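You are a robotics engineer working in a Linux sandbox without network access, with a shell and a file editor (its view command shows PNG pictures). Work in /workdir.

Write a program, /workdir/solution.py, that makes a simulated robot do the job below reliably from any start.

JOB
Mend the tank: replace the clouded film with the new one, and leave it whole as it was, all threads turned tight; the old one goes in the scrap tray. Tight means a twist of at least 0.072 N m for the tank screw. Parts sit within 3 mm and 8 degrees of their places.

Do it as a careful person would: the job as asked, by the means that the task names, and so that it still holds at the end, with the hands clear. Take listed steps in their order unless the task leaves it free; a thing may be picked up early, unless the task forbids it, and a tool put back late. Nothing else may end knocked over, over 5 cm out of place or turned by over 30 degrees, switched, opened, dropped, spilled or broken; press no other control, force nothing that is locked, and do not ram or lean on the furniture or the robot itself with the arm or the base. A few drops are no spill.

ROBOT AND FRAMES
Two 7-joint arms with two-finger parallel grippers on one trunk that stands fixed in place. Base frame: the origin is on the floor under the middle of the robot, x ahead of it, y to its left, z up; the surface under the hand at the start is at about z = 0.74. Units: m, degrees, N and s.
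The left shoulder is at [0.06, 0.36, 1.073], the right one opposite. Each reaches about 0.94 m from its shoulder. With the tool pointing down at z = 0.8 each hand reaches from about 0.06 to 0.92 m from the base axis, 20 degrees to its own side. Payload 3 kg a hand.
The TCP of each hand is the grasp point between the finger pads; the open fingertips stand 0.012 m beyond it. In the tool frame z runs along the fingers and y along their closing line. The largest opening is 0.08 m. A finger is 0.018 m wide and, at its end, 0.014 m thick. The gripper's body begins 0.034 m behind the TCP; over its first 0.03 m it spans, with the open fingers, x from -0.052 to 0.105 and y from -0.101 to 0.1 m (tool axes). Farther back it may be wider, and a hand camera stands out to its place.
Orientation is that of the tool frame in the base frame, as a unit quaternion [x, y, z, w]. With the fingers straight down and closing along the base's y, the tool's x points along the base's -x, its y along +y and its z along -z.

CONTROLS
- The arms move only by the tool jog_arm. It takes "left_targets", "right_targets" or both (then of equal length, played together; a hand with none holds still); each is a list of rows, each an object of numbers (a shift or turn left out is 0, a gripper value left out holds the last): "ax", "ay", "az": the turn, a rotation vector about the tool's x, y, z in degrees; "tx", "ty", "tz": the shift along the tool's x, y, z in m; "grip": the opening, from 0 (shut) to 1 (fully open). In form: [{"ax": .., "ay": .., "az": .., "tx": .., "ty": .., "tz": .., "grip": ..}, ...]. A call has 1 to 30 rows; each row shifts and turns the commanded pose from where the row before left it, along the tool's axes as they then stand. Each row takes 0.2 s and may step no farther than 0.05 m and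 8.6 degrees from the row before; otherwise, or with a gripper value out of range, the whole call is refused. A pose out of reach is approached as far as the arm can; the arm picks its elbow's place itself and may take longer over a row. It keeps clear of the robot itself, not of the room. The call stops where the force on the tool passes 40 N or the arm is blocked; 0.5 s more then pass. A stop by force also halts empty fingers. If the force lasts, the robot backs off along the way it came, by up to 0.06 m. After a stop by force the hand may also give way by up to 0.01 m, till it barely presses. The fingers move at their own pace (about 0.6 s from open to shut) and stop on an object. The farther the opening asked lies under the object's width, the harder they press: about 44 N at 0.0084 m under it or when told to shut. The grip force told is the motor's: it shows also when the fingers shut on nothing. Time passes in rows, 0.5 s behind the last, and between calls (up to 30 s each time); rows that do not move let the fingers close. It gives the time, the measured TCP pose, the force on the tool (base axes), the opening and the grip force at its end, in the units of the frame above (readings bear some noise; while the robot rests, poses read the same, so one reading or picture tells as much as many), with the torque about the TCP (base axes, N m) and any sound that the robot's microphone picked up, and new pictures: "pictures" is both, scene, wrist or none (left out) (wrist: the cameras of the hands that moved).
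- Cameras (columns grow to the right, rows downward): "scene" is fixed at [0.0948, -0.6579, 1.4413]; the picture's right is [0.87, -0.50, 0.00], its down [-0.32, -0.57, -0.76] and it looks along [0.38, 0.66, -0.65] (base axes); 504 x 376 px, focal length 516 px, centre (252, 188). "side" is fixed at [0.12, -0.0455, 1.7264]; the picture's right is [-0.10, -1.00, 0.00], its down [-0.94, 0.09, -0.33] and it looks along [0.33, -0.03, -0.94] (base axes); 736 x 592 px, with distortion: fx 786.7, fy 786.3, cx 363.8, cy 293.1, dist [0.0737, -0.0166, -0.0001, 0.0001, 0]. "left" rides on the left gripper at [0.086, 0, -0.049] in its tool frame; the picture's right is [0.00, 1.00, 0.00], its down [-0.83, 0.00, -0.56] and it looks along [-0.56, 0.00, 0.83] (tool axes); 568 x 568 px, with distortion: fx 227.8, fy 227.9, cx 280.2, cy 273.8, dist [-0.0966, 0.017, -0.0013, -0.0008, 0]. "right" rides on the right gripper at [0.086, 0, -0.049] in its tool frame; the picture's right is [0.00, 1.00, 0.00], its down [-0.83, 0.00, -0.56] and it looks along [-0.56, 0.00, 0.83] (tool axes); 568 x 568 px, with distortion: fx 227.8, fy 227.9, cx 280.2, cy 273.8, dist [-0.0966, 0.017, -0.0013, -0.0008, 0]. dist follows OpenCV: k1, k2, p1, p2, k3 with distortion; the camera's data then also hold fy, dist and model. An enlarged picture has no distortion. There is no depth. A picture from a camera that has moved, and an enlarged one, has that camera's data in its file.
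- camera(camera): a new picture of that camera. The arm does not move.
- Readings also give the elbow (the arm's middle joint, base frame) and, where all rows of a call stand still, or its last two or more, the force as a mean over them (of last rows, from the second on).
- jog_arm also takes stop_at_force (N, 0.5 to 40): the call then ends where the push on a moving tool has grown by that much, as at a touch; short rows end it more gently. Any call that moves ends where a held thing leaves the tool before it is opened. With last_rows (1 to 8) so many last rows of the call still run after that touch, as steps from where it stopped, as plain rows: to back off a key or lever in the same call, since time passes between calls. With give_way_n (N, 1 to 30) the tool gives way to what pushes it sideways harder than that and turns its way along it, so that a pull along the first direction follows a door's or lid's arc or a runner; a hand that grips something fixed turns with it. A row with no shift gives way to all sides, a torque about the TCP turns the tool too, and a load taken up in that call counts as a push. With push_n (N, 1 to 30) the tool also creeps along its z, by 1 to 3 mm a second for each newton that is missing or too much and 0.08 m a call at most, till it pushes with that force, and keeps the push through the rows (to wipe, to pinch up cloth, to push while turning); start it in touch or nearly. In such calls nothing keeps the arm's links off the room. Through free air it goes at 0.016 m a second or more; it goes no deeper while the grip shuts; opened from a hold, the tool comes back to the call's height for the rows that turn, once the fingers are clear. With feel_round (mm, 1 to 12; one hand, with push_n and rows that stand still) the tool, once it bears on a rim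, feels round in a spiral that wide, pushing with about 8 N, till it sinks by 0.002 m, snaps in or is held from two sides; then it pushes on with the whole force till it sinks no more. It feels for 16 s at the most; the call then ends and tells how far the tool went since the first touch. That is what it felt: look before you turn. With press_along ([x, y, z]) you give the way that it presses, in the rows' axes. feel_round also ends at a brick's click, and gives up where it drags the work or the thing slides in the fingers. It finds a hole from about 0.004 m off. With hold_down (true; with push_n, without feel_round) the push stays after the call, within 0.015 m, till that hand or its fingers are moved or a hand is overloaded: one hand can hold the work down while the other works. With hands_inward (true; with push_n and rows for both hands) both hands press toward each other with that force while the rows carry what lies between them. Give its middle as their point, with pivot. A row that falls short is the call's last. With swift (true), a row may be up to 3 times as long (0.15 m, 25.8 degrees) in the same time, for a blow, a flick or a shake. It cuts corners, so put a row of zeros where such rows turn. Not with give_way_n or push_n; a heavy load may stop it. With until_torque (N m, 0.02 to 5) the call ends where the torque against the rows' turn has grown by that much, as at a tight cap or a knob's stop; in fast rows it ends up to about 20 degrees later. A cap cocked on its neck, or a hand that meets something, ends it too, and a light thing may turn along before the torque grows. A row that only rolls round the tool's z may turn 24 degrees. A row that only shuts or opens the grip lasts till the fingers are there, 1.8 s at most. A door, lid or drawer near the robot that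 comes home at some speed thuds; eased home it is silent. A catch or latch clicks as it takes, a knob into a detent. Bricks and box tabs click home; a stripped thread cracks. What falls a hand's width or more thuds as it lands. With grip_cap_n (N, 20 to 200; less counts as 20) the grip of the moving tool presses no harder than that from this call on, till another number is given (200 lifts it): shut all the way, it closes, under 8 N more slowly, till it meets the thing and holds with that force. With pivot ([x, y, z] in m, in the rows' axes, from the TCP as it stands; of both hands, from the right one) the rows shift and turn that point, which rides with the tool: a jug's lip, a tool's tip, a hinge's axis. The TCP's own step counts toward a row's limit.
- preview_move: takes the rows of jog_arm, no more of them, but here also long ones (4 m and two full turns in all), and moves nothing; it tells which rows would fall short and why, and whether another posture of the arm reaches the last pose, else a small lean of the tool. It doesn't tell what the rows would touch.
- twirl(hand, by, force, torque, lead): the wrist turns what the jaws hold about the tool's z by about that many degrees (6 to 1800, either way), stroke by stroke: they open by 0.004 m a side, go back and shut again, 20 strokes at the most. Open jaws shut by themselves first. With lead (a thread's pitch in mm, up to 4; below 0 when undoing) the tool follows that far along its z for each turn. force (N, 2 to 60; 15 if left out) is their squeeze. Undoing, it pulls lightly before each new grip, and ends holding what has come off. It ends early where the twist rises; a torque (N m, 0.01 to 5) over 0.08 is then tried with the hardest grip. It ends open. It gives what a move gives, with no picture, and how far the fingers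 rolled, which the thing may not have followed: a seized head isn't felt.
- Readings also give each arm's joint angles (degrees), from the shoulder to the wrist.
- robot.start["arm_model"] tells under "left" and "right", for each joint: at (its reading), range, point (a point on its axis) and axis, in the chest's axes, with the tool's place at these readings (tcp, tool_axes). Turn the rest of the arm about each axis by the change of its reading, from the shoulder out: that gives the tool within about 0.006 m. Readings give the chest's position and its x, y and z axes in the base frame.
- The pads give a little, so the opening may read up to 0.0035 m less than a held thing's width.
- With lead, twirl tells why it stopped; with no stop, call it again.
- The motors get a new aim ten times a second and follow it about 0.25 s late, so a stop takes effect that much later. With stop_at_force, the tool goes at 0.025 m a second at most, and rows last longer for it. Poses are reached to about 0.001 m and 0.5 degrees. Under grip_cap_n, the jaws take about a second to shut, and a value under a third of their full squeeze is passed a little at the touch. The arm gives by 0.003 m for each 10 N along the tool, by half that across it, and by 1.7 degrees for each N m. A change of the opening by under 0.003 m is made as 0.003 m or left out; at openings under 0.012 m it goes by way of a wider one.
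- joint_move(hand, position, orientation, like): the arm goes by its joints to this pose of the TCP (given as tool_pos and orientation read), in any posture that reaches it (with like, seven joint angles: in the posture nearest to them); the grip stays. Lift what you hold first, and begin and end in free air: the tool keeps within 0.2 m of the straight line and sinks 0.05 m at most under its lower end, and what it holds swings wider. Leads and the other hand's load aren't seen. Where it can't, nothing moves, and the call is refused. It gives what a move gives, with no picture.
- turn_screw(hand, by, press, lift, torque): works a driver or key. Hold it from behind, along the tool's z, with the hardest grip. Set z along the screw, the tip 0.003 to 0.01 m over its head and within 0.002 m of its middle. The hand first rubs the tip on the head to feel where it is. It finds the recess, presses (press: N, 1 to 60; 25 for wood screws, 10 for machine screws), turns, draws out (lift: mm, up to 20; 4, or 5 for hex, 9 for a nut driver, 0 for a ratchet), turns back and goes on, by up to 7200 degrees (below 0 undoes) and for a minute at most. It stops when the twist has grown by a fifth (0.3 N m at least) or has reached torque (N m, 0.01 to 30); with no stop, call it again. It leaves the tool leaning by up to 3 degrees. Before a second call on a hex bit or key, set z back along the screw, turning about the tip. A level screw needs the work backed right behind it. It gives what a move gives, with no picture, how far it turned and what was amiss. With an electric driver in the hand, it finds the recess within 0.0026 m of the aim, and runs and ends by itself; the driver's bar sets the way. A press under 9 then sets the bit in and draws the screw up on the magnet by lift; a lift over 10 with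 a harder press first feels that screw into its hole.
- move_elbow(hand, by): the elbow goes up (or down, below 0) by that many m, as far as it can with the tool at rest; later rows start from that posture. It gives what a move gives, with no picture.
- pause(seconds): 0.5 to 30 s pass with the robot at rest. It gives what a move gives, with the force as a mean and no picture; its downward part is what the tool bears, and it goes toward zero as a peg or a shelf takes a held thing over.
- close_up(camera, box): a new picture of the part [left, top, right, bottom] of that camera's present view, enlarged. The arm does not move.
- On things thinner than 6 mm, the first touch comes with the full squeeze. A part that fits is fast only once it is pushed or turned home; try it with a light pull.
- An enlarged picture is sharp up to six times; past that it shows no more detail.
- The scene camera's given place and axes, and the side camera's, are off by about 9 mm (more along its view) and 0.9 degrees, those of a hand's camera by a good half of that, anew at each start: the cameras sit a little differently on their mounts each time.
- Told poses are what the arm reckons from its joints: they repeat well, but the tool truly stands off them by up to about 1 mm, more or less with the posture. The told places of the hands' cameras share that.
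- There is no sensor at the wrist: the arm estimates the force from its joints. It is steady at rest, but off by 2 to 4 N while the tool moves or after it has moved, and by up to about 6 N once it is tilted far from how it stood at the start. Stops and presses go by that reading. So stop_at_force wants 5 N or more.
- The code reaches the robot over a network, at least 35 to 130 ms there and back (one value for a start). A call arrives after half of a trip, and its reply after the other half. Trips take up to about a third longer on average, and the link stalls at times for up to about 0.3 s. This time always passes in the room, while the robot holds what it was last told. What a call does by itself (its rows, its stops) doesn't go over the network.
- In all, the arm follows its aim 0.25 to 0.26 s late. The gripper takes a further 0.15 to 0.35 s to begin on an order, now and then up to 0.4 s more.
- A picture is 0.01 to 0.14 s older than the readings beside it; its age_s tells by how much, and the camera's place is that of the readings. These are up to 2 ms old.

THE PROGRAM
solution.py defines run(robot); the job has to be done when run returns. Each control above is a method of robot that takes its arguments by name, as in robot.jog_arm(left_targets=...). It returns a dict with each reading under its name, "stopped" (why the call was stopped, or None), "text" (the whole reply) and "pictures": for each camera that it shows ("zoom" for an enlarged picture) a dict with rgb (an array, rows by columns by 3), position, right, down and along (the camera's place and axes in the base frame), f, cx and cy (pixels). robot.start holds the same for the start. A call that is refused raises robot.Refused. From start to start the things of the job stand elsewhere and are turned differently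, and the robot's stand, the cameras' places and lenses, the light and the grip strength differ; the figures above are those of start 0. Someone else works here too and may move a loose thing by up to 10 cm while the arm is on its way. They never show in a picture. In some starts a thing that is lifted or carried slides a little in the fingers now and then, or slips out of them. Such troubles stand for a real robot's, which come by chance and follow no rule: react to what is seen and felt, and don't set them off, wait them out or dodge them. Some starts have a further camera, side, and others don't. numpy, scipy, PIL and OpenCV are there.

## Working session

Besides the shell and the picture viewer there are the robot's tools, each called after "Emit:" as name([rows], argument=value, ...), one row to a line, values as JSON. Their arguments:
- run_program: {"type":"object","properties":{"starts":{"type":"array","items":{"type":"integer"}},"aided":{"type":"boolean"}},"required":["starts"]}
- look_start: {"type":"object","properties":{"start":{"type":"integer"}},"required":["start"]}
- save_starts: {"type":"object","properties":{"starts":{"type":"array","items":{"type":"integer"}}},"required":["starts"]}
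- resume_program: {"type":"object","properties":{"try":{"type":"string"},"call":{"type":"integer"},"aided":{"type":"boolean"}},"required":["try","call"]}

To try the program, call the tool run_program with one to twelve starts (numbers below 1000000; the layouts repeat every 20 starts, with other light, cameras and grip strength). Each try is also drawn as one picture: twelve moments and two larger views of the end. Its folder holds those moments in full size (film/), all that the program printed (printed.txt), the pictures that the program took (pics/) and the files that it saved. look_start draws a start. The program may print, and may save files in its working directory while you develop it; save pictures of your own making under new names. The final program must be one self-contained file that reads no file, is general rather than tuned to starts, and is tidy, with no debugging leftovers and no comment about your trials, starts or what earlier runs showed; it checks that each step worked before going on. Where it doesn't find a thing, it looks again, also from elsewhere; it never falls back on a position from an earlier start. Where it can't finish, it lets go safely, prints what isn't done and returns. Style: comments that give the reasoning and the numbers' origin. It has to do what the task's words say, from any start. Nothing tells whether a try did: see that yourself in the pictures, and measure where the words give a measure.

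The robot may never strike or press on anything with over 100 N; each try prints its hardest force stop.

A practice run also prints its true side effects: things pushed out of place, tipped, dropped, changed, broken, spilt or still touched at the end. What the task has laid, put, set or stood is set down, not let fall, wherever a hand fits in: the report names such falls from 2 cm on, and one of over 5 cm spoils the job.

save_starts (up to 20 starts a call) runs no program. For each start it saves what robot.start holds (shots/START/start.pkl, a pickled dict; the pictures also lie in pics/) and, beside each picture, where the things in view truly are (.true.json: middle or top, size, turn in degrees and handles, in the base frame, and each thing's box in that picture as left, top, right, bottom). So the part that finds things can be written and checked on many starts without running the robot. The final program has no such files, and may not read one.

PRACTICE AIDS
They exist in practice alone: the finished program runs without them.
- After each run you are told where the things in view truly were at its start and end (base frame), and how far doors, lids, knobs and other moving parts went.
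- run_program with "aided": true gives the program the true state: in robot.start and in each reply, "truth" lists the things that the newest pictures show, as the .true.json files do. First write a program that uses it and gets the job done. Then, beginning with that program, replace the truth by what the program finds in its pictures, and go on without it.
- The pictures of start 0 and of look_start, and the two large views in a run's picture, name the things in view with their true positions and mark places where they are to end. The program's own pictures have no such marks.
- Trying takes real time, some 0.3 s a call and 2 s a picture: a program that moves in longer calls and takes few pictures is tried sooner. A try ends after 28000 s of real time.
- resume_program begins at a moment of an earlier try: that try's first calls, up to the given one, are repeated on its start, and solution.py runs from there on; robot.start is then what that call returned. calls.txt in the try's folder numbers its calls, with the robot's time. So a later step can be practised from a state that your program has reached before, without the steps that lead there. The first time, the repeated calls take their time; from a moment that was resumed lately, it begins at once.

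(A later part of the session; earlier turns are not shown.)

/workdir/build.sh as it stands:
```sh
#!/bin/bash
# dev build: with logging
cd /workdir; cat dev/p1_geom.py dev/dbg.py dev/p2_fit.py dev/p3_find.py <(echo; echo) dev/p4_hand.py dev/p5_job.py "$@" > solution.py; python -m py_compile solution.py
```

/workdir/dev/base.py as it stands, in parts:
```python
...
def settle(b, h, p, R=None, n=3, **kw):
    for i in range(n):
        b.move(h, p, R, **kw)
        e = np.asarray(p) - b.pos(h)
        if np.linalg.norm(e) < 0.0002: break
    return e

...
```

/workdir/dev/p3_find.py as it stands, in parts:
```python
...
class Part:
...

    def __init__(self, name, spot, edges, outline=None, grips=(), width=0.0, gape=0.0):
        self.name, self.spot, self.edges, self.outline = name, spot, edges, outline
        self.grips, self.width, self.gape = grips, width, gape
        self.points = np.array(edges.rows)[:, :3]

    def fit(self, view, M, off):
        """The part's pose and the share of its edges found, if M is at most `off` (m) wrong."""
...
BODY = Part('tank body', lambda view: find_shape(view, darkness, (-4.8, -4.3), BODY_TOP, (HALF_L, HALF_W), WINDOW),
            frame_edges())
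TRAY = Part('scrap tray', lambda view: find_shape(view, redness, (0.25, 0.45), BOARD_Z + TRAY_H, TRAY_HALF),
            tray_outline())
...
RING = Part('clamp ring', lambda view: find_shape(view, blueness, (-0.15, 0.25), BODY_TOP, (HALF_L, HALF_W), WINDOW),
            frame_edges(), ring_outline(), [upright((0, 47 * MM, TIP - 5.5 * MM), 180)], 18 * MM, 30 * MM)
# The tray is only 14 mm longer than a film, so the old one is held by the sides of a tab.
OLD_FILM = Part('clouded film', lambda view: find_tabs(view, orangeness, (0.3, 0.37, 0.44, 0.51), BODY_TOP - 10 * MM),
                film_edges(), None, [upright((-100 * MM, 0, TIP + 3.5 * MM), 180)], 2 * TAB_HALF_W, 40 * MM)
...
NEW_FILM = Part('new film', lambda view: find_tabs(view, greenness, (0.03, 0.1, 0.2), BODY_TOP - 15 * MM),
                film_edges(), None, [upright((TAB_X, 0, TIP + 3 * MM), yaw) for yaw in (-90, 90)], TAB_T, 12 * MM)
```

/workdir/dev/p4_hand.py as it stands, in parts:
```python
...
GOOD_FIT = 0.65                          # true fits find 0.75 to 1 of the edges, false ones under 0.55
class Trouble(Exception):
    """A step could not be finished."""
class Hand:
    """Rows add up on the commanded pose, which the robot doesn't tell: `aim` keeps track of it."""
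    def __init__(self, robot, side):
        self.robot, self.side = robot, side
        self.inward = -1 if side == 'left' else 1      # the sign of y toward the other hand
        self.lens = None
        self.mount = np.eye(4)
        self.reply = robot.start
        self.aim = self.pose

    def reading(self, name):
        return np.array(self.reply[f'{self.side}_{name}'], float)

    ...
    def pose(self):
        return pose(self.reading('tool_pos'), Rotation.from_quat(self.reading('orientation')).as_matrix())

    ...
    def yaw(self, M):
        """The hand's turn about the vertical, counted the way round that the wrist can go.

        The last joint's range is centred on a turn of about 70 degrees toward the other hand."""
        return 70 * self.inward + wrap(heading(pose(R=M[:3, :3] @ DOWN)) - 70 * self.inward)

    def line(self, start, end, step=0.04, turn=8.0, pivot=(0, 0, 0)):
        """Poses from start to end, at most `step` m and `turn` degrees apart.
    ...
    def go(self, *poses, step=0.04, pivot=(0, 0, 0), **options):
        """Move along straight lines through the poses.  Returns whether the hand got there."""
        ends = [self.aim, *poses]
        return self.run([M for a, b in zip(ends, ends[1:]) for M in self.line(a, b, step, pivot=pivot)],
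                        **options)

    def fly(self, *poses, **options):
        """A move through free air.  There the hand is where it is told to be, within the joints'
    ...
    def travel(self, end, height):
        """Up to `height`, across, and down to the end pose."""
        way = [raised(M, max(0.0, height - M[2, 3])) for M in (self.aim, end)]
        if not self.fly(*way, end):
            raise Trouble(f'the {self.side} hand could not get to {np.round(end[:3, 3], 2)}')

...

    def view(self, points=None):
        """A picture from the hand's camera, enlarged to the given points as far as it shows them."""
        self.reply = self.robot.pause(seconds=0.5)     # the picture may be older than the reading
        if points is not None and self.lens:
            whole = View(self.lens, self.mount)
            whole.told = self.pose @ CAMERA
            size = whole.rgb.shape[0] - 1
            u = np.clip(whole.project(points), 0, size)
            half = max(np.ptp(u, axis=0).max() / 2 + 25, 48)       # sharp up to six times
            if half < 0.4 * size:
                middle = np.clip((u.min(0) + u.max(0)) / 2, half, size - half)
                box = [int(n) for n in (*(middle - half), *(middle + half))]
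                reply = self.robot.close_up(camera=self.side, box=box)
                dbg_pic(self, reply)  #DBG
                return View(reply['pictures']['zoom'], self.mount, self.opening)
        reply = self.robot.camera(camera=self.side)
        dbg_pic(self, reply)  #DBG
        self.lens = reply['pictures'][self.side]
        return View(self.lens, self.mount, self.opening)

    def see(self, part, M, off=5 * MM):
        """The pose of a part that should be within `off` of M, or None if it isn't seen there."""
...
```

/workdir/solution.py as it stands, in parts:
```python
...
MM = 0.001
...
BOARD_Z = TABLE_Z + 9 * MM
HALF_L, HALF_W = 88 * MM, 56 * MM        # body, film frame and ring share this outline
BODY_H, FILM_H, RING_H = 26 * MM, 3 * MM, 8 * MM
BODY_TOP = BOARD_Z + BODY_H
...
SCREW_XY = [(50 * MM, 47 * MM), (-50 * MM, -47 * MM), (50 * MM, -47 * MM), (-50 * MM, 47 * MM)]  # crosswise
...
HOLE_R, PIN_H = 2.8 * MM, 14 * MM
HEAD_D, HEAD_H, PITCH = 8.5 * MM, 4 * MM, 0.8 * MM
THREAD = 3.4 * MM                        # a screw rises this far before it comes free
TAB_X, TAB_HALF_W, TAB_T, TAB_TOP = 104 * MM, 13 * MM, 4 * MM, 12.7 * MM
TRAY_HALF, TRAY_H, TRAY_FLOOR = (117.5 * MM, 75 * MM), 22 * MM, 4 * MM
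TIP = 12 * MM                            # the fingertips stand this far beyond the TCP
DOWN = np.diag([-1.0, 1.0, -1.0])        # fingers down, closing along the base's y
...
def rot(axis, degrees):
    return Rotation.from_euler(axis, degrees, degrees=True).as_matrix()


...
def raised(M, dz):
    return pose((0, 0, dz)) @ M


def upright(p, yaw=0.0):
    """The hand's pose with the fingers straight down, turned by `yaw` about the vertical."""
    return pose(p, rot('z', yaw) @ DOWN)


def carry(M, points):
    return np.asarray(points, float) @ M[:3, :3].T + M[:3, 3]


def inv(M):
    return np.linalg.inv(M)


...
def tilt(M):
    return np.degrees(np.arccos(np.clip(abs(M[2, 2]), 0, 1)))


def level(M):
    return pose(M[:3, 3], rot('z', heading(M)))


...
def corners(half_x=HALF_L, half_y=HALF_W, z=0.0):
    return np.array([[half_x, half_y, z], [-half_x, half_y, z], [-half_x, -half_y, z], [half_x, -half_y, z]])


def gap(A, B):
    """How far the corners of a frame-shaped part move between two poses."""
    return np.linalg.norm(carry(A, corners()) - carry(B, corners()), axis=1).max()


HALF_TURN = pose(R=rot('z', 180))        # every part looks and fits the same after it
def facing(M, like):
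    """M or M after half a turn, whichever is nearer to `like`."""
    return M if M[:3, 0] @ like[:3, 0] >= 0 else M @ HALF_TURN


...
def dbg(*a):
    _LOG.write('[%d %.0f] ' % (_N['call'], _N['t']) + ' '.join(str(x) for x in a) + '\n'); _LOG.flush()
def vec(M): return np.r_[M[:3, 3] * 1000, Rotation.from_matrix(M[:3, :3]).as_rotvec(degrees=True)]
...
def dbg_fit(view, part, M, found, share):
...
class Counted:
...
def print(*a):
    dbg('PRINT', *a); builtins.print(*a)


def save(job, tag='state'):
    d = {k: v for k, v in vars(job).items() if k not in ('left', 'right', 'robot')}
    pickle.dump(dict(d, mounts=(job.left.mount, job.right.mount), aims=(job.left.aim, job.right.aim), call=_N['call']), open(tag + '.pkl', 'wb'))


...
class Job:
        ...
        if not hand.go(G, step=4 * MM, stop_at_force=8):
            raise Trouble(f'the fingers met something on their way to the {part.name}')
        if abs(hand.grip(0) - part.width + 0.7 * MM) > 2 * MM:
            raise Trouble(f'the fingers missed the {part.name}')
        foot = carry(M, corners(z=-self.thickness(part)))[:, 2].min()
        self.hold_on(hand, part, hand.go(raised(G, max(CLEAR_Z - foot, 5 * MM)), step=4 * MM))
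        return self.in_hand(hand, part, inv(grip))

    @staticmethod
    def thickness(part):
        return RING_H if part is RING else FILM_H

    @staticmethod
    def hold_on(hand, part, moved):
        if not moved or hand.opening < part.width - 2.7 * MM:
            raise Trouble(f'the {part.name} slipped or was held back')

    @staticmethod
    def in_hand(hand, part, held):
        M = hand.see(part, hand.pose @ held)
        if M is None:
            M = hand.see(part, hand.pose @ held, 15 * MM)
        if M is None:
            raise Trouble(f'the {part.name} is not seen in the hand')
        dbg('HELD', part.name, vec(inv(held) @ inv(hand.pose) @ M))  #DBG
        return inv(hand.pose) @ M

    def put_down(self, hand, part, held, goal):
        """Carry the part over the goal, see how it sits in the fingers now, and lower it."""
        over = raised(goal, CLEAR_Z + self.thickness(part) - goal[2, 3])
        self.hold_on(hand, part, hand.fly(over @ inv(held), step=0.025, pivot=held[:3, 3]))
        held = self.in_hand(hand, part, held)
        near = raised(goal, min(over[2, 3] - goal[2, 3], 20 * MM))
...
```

```bash
cd /workdir; cp -r dev /tmp/dev_backup_1; cat > dev/p5_job.py <<'E'
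# ---------------------------------------------------------------------------
# The job
# ---------------------------------------------------------------------------
STROKE = (-180, 20)                      # the left hand's yaw at the two ends of a stroke on a screw
MID_STROKE = -80
CLEAR_Z = BODY_TOP + PIN_H + 4 * MM      # a part carried with its foot this high clears the pins and tabs
RING_UP = FILM_H + RING_H                # the ring's top face over the body's
PROOF_TORQUE = 0.1                       # N m: the 0.072 asked for, and a margin for the reading's noise
ATTEMPTS = 6


class Job:
    def __init__(self, robot):
        self.left, self.right = Hand(robot, 'left'), Hand(robot, 'right')
        self.tank = None                 # the body's top face, as last seen
        self.ring = None                 # the ring while it is off the tank
        self.head_z = {}                 # the TCP's height when it touches each screw's head, screwed home

    # -- finding -------------------------------------------------------------
    def find_tank(self):
        hand = self.left
        self.right.rest(0.0)
        for x, y in ((0.42, 0.3), (0.42, 0.12), (0.55, 0.3)):
            hand.travel(upright((x, y, 1.06)), 1.06)
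            for M in RING.spot(hand.view()):
                self.tank = facing(M, pose(R=rot('z', 90)))
                return
        raise Trouble('no tank is in sight')

    def calibrate(self, hand):
        """Find the camera's true mount by looking at the ring from six sides, 0.14 m off."""
        s = hand.inward
        ring = raised(self.tank, RING_UP)
        views, poses = [], []
        for R in (rot('z', -20 * s), rot('z', 60 * s), rot('z', 130 * s), rot('z', 90 * s) @ rot('y', 18),
                  rot('x', 20 * s), rot('y', -15)):
            hand.fly(pose(ring[:3, 3] - R @ DOWN @ (0, 0, 0.14), R @ DOWN))
            view = hand.view(carry(ring, corners(HALF_L + 0.01, HALF_W + 0.01)))
            M, share = RING.fit(view, ring, 20 * MM)
            dbg_fit(view, RING, ring, M, share)  #DBG
            if share > GOOD_FIT:
                views.append(view)
                poses.append(M)
        if len(views) < 4:
            raise Trouble(f'the {hand.side} camera does not show the clamp ring clearly')
        hand.mount, ring, spread = calibrate(views, poses)
        self.tank = raised(level(ring), -RING_UP)
        dbg('CAL', hand.side, len(views), 'mount', vec(hand.mount), 'ring', vec(ring), 'spread %.2f' % (spread * 1000))  #DBG

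    def search(self, hand, part, near):
        """Look for a part from several places around the point `near`."""
        for shift in ((0, 0, 0), (-0.08, -0.08 * hand.inward, 0.06), (-0.08, 0.08 * hand.inward, 0.06)):
            hand.travel(upright(np.array([*near[:2], 0.97]) + shift), 0.95)
            for rough in part.spot(hand.view()):
                view = hand.view(carry(rough, corners(0.125, 0.085)))
                for lean in ((0, 0), (12, 0), (-12, 0), (0, 8), (0, -8)):
                    M, share = part.fit(view, rough @ pose(R=rot('xy', lean)), 14 * MM)
                    dbg_fit(view, part, rough, M, share)  #DBG
                    if share > GOOD_FIT + 0.1:
                        return M
        raise Trouble(f'the {part.name} is nowhere in sight')

    def locate(self, hand, part, M):
        """The pose of a part that should be at M: as seen from here, or else after a search."""
        found = hand.see(part, M)
        return facing(self.search(hand, part, M[:3, 3]), M) if found is None else found

    # -- moving parts --------------------------------------------------------
    def awkwardness(self, hand, G):
        """How ill a hand pose suits the arm and the room; each term is 1 where it starts to matter."""
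        roll = abs(hand.yaw(G) - 70 * hand.inward) / 160
        reach = (np.linalg.norm(G[:2, 3] - (0.06, -0.36 * hand.inward)) - 0.74) / 0.03
        gripper = carry(G, [(0.105, 0, -0.05), (0, 0.1, -0.05), (0, -0.1, -0.05)])
        leaflet = (gripper[:, 0].max() - self.tank[0, 3] - 0.11) / 0.02
        beside = (np.abs(carry(inv(self.tank), G[:3, 3])[:2]) - (HALF_L, HALF_W)).max()
        tank = (0.04 - beside) / 0.005 if G[2, 3] < self.tank[2, 3] + TIP else 0
        return roll ** 2 + max(reach, 0) + max(leaflet, 0) + max(tank, 0)

    def choose_grip(self, hand, part, M, rank):
        """The part's pose (of its two) and the grip: the easiest, or the next one after it."""
        choices = [(P, grip) for P in (M, M @ HALF_TURN) for grip in part.grips]
        if part is OLD_FILM:
            # The tab on the right, or in the tray the far one, away from the screwdriver.
            choices.sort(key=lambda c: (c[0] @ c[1])[:2, 3] @ (-3, 1))
        else:
            choices.sort(key=lambda c: self.awkwardness(hand, c[0] @ c[1]))
        dbg('GRIPS', [(round(hand.yaw(P @ g)), round(self.awkwardness(hand, P @ g), 2)) for P, g in choices])  #DBG
        return choices[rank % 2]

    def pick_up(self, hand, part, M, grip):
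        """Take a part that lies at M, and lift it clear.  Returns its pose in the hand."""
        hand.grip(part.gape)
        hand.travel(raised(M @ grip, 25 * MM), CLEAR_Z + 50 * MM)
        M = hand.see(part, M)
        if M is None:
            raise Trouble(f'the {part.name} is no longer where it was')
        G = (level(M) if tilt(M) < 1 else M) @ grip
        hand.fly(G @ pose((0, 0, -14 * MM)))
        if not hand.go(G, step=4 * MM, stop_at_force=8):
            raise Trouble(f'the fingers met something on their way to the {part.name}')
        if not hand.holds(part.width, hand.grip(0)):
            raise Trouble(f'the fingers missed the {part.name}')
        foot = carry(M, corners(z=-part.thickness))[:, 2].min()
        self.hold_on(hand, part, hand.go(raised(G, max(CLEAR_Z - foot, 5 * MM)), step=4 * MM))
        return self.in_hand(hand, part, inv(grip))

    @staticmethod
    def hold_on(hand, part, moved):
        if not moved or hand.opening < part.width - 2.7 * MM:
            raise Trouble(f'the {part.name} slipped or was held back')

    @staticmethod
    def in_hand(hand, part, held):
        """The part's pose in the hand, which was `held` before it could slide."""
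        for off in (5 * MM, 15 * MM):
            M = hand.see(part, hand.pose @ held, off)
            if M is not None:
                dbg('HELD', part.name, vec(inv(held) @ inv(hand.pose) @ M))  #DBG
                return inv(hand.pose) @ M
        raise Trouble(f'the {part.name} is not seen in the hand')

    def put_down(self, hand, part, held, goal):
        """Carry the part over the goal, see how it sits in the fingers now, and lower it.

        If it comes to rest too high, as on a pin, it is lifted and tried a little to the side."""
        height = CLEAR_Z + part.thickness - goal[2, 3]
        self.hold_on(hand, part, hand.fly(raised(goal, height) @ inv(held), step=0.025, pivot=held[:3, 3]))
        for shift in ((0, 0, 0), (0, 0, 0), (0, 1, 0), (0, -1, 0), (1, 0, 0), (-1, 0, 0)):
            held = self.in_hand(hand, part, held)
            down = goal @ pose(np.multiply(shift, 0.8 * MM)) @ inv(held)
            self.hold_on(hand, part, hand.fly(raised(down, min(height, 20 * MM)), step=0.015))
            dbg('AIM', part.name, vec(inv(goal) @ hand.pose @ held))  #DBG
            landed = hand.go(raised(down, -0.5 * MM), step=2 * MM, stop_at_force=8)
            M = hand.see(part, hand.pose @ held)
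            dbg('LANDED', part.name, landed, None if M is None else vec(inv(goal) @ M))  #DBG
            if M is not None and carry(M, corners())[:, 2].max() < goal[2, 3] + 4 * MM:
                hand.grip(part.gape)
                hand.fly(raised(hand.aim, 25 * MM))
                return
            self.hold_on(hand, part, hand.go(raised(down, height), step=4 * MM))
        raise Trouble(f'the {part.name} does not go down')

    def move(self, hand, part, M, find_goal, is_home):
        """Move a part that lies at M.  `find_goal` gives its goal for the chosen grip."""
        for attempt in range(ATTEMPTS):
            try:
                M, grip = self.choose_grip(hand, part, M, attempt // 3)
                goal = find_goal(grip)
                held = self.pick_up(hand, part, M, grip)
                self.put_down(hand, part, held, goal)
                M = goal
            except Trouble as trouble:
                print(f'{trouble}; looking again')
                hand.let_go(part.gape)
            M = self.locate(hand, part, M)
            if is_home(M):
                return M
        raise Trouble(f'the {part.name} did not get to its place')

    def measure_tank(self, part, height, hand_pose):
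        """See the tank from where the hand will hold the next part, so that the arm's errors cancel."""
        hand = self.left
        M = raised(self.tank, height)
        for _ in range(3):
            hand.travel(raised(M @ hand_pose, 25 * MM), CLEAR_Z + 50 * MM)
            found = hand.see(part, M)
            if found is not None:
                self.tank = raised(level(found), -height)
                return
            M = level(facing(self.search(hand, part, M[:3, 3]), M))
        raise Trouble(f'the {part.name} is not seen from close by')

    def sits(self, M, height):
        seat = raised(self.tank, height)
        dbg('SITS', vec(inv(seat) @ facing(M, seat)))  #DBG
        return gap(facing(M, seat), seat) < 3 * MM

    # -- screws --------------------------------------------------------------
    def over_screw(self, i):
        """Bring the left hand over a screw.  Returns the point of the ring's top face under its head."""
        hand = self.left
        ring = raised(self.tank, RING_UP)
        for _ in range(3):
            above = upright(carry(ring, (*SCREW_XY[i], TIP + 25 * MM)), MID_STROKE)
            hand.travel(above, above[2, 3])
            found = hand.see(RING, ring)
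            if found is not None:
                self.tank = raised(level(found), -RING_UP)
                return carry(found, (*SCREW_XY[i], 0))
            ring = facing(self.search(hand, RING, ring[:3, 3]), ring)
        raise Trouble('the clamp ring is not seen from close by')

    def touch_head(self, spot, rise):
        """The TCP's height with the shut fingers on a screw's head, which stands about `rise` proud."""
        hand = self.left
        top = upright(spot + (0, 0, TIP + HEAD_H + rise), MID_STROKE)
        above = raised(top, 6 * MM)
        # Aiming 2.5 mm too low makes the arm give way with about 8 N.
        hand.run(hand.line(hand.aim, above) + [0.0] + hand.line(above, raised(top, -2.5 * MM), step=2 * MM))
        z = hand.pose[2, 3]
        hand.run(hand.line(hand.aim, above) + [SCREW_GAPE])
        return z

    def rise(self, i, spot, expected):
        """How far a screw stands above where it was when home, to about 0.2 mm."""
        rise = self.touch_head(spot, expected) - self.head_z[i]
        dbg('RISE', i, '%.2f (expected %.2f)' % (rise * 1000, expected * 1000))  #DBG
        return rise

    def at_head(self, i, spot, yaw):
        """The hand's pose around a screw's head, the fingertips 1.2 mm over the ring."""
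        return upright((*spot[:2], self.head_z[i] - HEAD_H + 1.2 * MM), yaw)

    def regrip(self, low):
        """Steps that let go of a head, roll back clear of the ring, and take the head again at `low`."""
        hand = self.left
        high = raised(low, 6 * MM)
        here = upright(high[:3, 3], hand.yaw(hand.aim))
        return ([SCREW_GAPE] + hand.line(hand.aim, here) + hand.line(here, high, turn=24)
                + hand.line(high, low, step=3 * MM) + [0.0])

    def leave_screw(self):
        hand = self.left
        here = upright(hand.aim[:3, 3] + (0, 0, 14 * MM), hand.yaw(hand.aim))
        hand.run([SCREW_GAPE] + hand.line(hand.aim, here) + hand.line(here, upright(here[:3, 3], MID_STROKE), turn=24))

    def turn_screw(self, i, spot, turns):
        """Turn a screw by its head, stroke by stroke; above 0 drives it in."""
        hand = self.left
        start, end = STROKE if turns < 0 else STROKE[::-1]
        count = int(360 * abs(turns) / abs(end - start) + 0.99)
        low, turned = (self.at_head(i, spot, yaw) for yaw in (start, start - 360 * turns / count))
        for _ in range(count):
            if not hand.run(self.regrip(low) + hand.line(low, turned, turn=20)) or not hand.holds(HEAD_D, hand.opening):
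                raise Trouble('the fingers lost the screw')
        self.leave_screw()

    def undo_screw(self, i):
        spot = self.over_screw(i)
        if i not in self.head_z:
            self.head_z[i] = self.touch_head(spot, 0)
            dbg('HEAD', i, 'z', self.head_z[i], 'vs vision %.2f' % ((self.head_z[i] - spot[2] - TIP - HEAD_H) * 1000))  #DBG
            rise = 0
        else:
            rise = self.rise(i, spot, THREAD / 2)
        # A free screw rises no more, so the turning is proved by touch just short of that.
        if rise < 2.5 * MM:
            self.turn_screw(i, spot, -(3.1 * MM - rise) / PITCH)
            rise = self.rise(i, spot, 3.1 * MM)
        if rise < 2.5 * MM:
            raise Trouble('a screw does not come loose')
        self.turn_screw(i, spot, -max(THREAD - rise, 0) / PITCH - 0.7)

    def start_screw(self, i):
        """Drive a screw in to about 0.6 mm short of home, so that the ring can still settle."""
        spot = self.over_screw(i)
        rise = self.rise(i, spot, THREAD)
        if rise < -1.5 * MM:
            raise Trouble('a screw is missing')
        if rise > 1.5 * MM:
            self.turn_screw(i, spot, min(rise - 0.5 * MM, 2.65 * MM) / PITCH)
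            if self.rise(i, spot, 1 * MM) > 1.5 * MM:
                raise Trouble('a screw does not take its thread')

    def tighten_screw(self, i):
        """Turn a screw home, and on until the pads slip, which takes some 0.15 N m."""
        hand = self.left
        spot = self.over_screw(i)
        self.turn_screw(i, spot, max(self.rise(i, spot, 0.5 * MM), 0) / PITCH + 0.4)
        if abs(self.rise(i, spot, 0)) > 0.5 * MM:
            raise Trouble('a screw is not home')
        # Another 200 degrees cover the touch's error; then a slow roll proves the twist.
        start, middle, end = (self.at_head(i, spot, yaw) for yaw in (STROKE[1], STROKE[0] + 60, STROKE[0]))
        if not hand.run(self.regrip(start) + hand.line(start, end, turn=20) + self.regrip(middle)):
            raise Trouble('the fingers lost the screw')
        gave_way = hand.run(hand.line(middle, end, turn=4), until_torque=PROOF_TORQUE)
        dbg('TORQUE', i, 'no' if gave_way else 'reached', 'after %.1f' % (hand.yaw(middle) - hand.yaw(hand.pose)))  #DBG
        if gave_way or not hand.holds(HEAD_D, hand.opening):
            raise Trouble('a screw is not tight yet')
        self.leave_screw()

    def each_screw(self, step):
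        for i in range(len(SCREW_XY)):
            for attempt in range(ATTEMPTS):
                try:
                    step(i)
                    break
                except Trouble as trouble:
                    self.leave_screw()
                    if attempt == ATTEMPTS - 1:
                        raise
                    print(f'{trouble}; trying again')

    # -- the steps -----------------------------------------------------------
    def get_ready(self):
        self.find_tank()
        self.left.rest(self.tank[1, 3])
        self.calibrate(self.right)
        self.right.rest(self.tank[1, 3])
        self.calibrate(self.left)

    def undo_screws(self):
        self.each_screw(self.undo_screw)

    def park_ring(self):
        spot = self.tank @ pose((-0.02, 0.145, 0))
        spot[2, 3] = BOARD_Z + RING_H
        self.ring = self.move(self.left, RING, raised(self.tank, RING_UP), lambda grip: spot,
                              lambda M: gap(facing(M, spot), spot) < 15 * MM)

    def scrap_old_film(self):
        hand = self.right
        self.left.rest(self.tank[1, 3])
        tray = self.tank @ pose((-0.2, 0.03, 0))

        def find_goal(grip):
            nonlocal tray
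            tray = level(facing(self.search(hand, TRAY, tray[:3, 3]), HALF_TURN))
            return tray @ pose((3 * MM, 0, TRAY_FLOOR + FILM_H - TRAY_H))

        def is_home(M):
            find_goal(None)
            inside = carry(inv(tray) @ M, corners(TAB_X, HALF_W))
            return (np.abs(inside[:, :2]) < TRAY_HALF).all() and inside[:, 2].max() < -8 * MM
        self.move(hand, OLD_FILM, raised(self.tank, FILM_H), find_goal, is_home)
        hand.rest(self.tank[1, 3])

    def fit_new_film(self):
        hand = self.left

        def find_goal(grip):
            hand.grip(NEW_FILM.gape)
            self.measure_tank(BODY, 0, raised(grip, FILM_H))
            return raised(self.tank, FILM_H)
        film = self.search(hand, NEW_FILM, self.tank[:3, 3] + (-0.05, 0.22, 0))
        self.move(hand, NEW_FILM, film, find_goal, lambda M: self.sits(M, FILM_H))

    def refit_ring(self):
        def find_goal(grip):
            self.measure_tank(NEW_FILM, FILM_H, raised(grip, RING_H))
            return raised(self.tank, RING_UP)
        self.move(self.left, RING, self.ring, find_goal, lambda M: self.sits(M, RING_UP))

    def start_screws(self):
        self.each_screw(self.start_screw)

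    def tighten_screws(self):
        self.each_screw(self.tighten_screw)

    def clear_hands(self):
        for hand in (self.left, self.right):
            if hand.reading('grasp_force') > 10:
                hand.let_go(hand.opening + 8 * MM)
            hand.rest(0.0 if self.tank is None else self.tank[1, 3])


def run(robot):
    robot = Counted(robot)  #DBG
    job = Job(robot)
    steps = [(job.get_ready, 'find the tank'), (job.undo_screws, 'undo the screws'),
             (job.park_ring, 'take the clamp ring off'), (job.scrap_old_film, 'put the clouded film in the tray'),
             (job.fit_new_film, 'fit the new film'), (job.refit_ring, 'put the clamp ring back'),
             (job.start_screws, 'drive the screws in'), (job.tighten_screws, 'tighten the screws')]
    for i, (step, _) in enumerate(steps):
        dbg('STEP', _); save(job, step.__name__)  #DBG
        try:
            step()
        except (Trouble, robot.Refused) as trouble:
            print(f'Stopped: {trouble}. Not done: {", ".join(name for _, name in steps[i:])}.')
            break
    else:
        print('The tank is mended.')
    try:
        job.clear_hands()
    except (Trouble, robot.Refused) as trouble:
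        print(f'The hands may not be clear: {trouble}.')
E
python - <<'E'
import re
p='/workdir/dev/p4_hand.py'; s=open(p).read()
s=s.replace("        self.lens = None\n","        self.lens = robot.start['pictures'].get(side)  # the last whole picture, for its lens data\n")
s=s.replace('''    def view(self, points=None):''','''    @staticmethod
    def holds(width, opening):
        """Whether shut fingers have a thing of that width; the pads give by about 0.7 mm."""
        return abs(opening - width + 0.7 * MM) < 2 * MM

    def let_go(self, gape):
        """Lower what the fingers may still hold until it rests, open them and rise."""
        if self.reading('grasp_force') > 10 and self.opening > 2 * MM:
            self.go(raised(self.aim, BOARD_Z + TIP - self.aim[2, 3]), step=3 * MM, stop_at_force=7)
        self.grip(gape)
        self.fly(raised(self.aim, 40 * MM))

    def rest(self, y):
        """Out of the other hand's way, 0.4 m to this hand's side of the work at y."""
        self.travel(upright((0.38, y - 0.4 * self.inward, 1.05)), 0.95)

    def view(self, points=None):''')
open(p,'w').write(s)
p='/workdir/dev/p3_find.py'; s=open(p).read()
s=s.replace("grips=(), width=0.0, gape=0.0):","grips=(), width=0.0, gape=0.0, thickness=FILM_H):")
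s=s.replace("self.grips, self.width, self.gape = grips, width, gape","self.grips, self.width, self.gape, self.thickness = grips, width, gape, thickness")
s=s.replace("18 * MM, 30 * MM)","18 * MM, 30 * MM, RING_H)")
open(p,'w').write(s)
p='/workdir/dev/p5_job.py'; s=open(p).read()
s=s.replace("MID_STROKE = -80\n","MID_STROKE = -80\nSCREW_GAPE = 15 * MM                     # the fingers' opening between strokes\n")
open(p,'w').write(s)
E
./build.sh; python -m pyflakes solution.py 2>/dev/null | head
```

```text
(no output)
```

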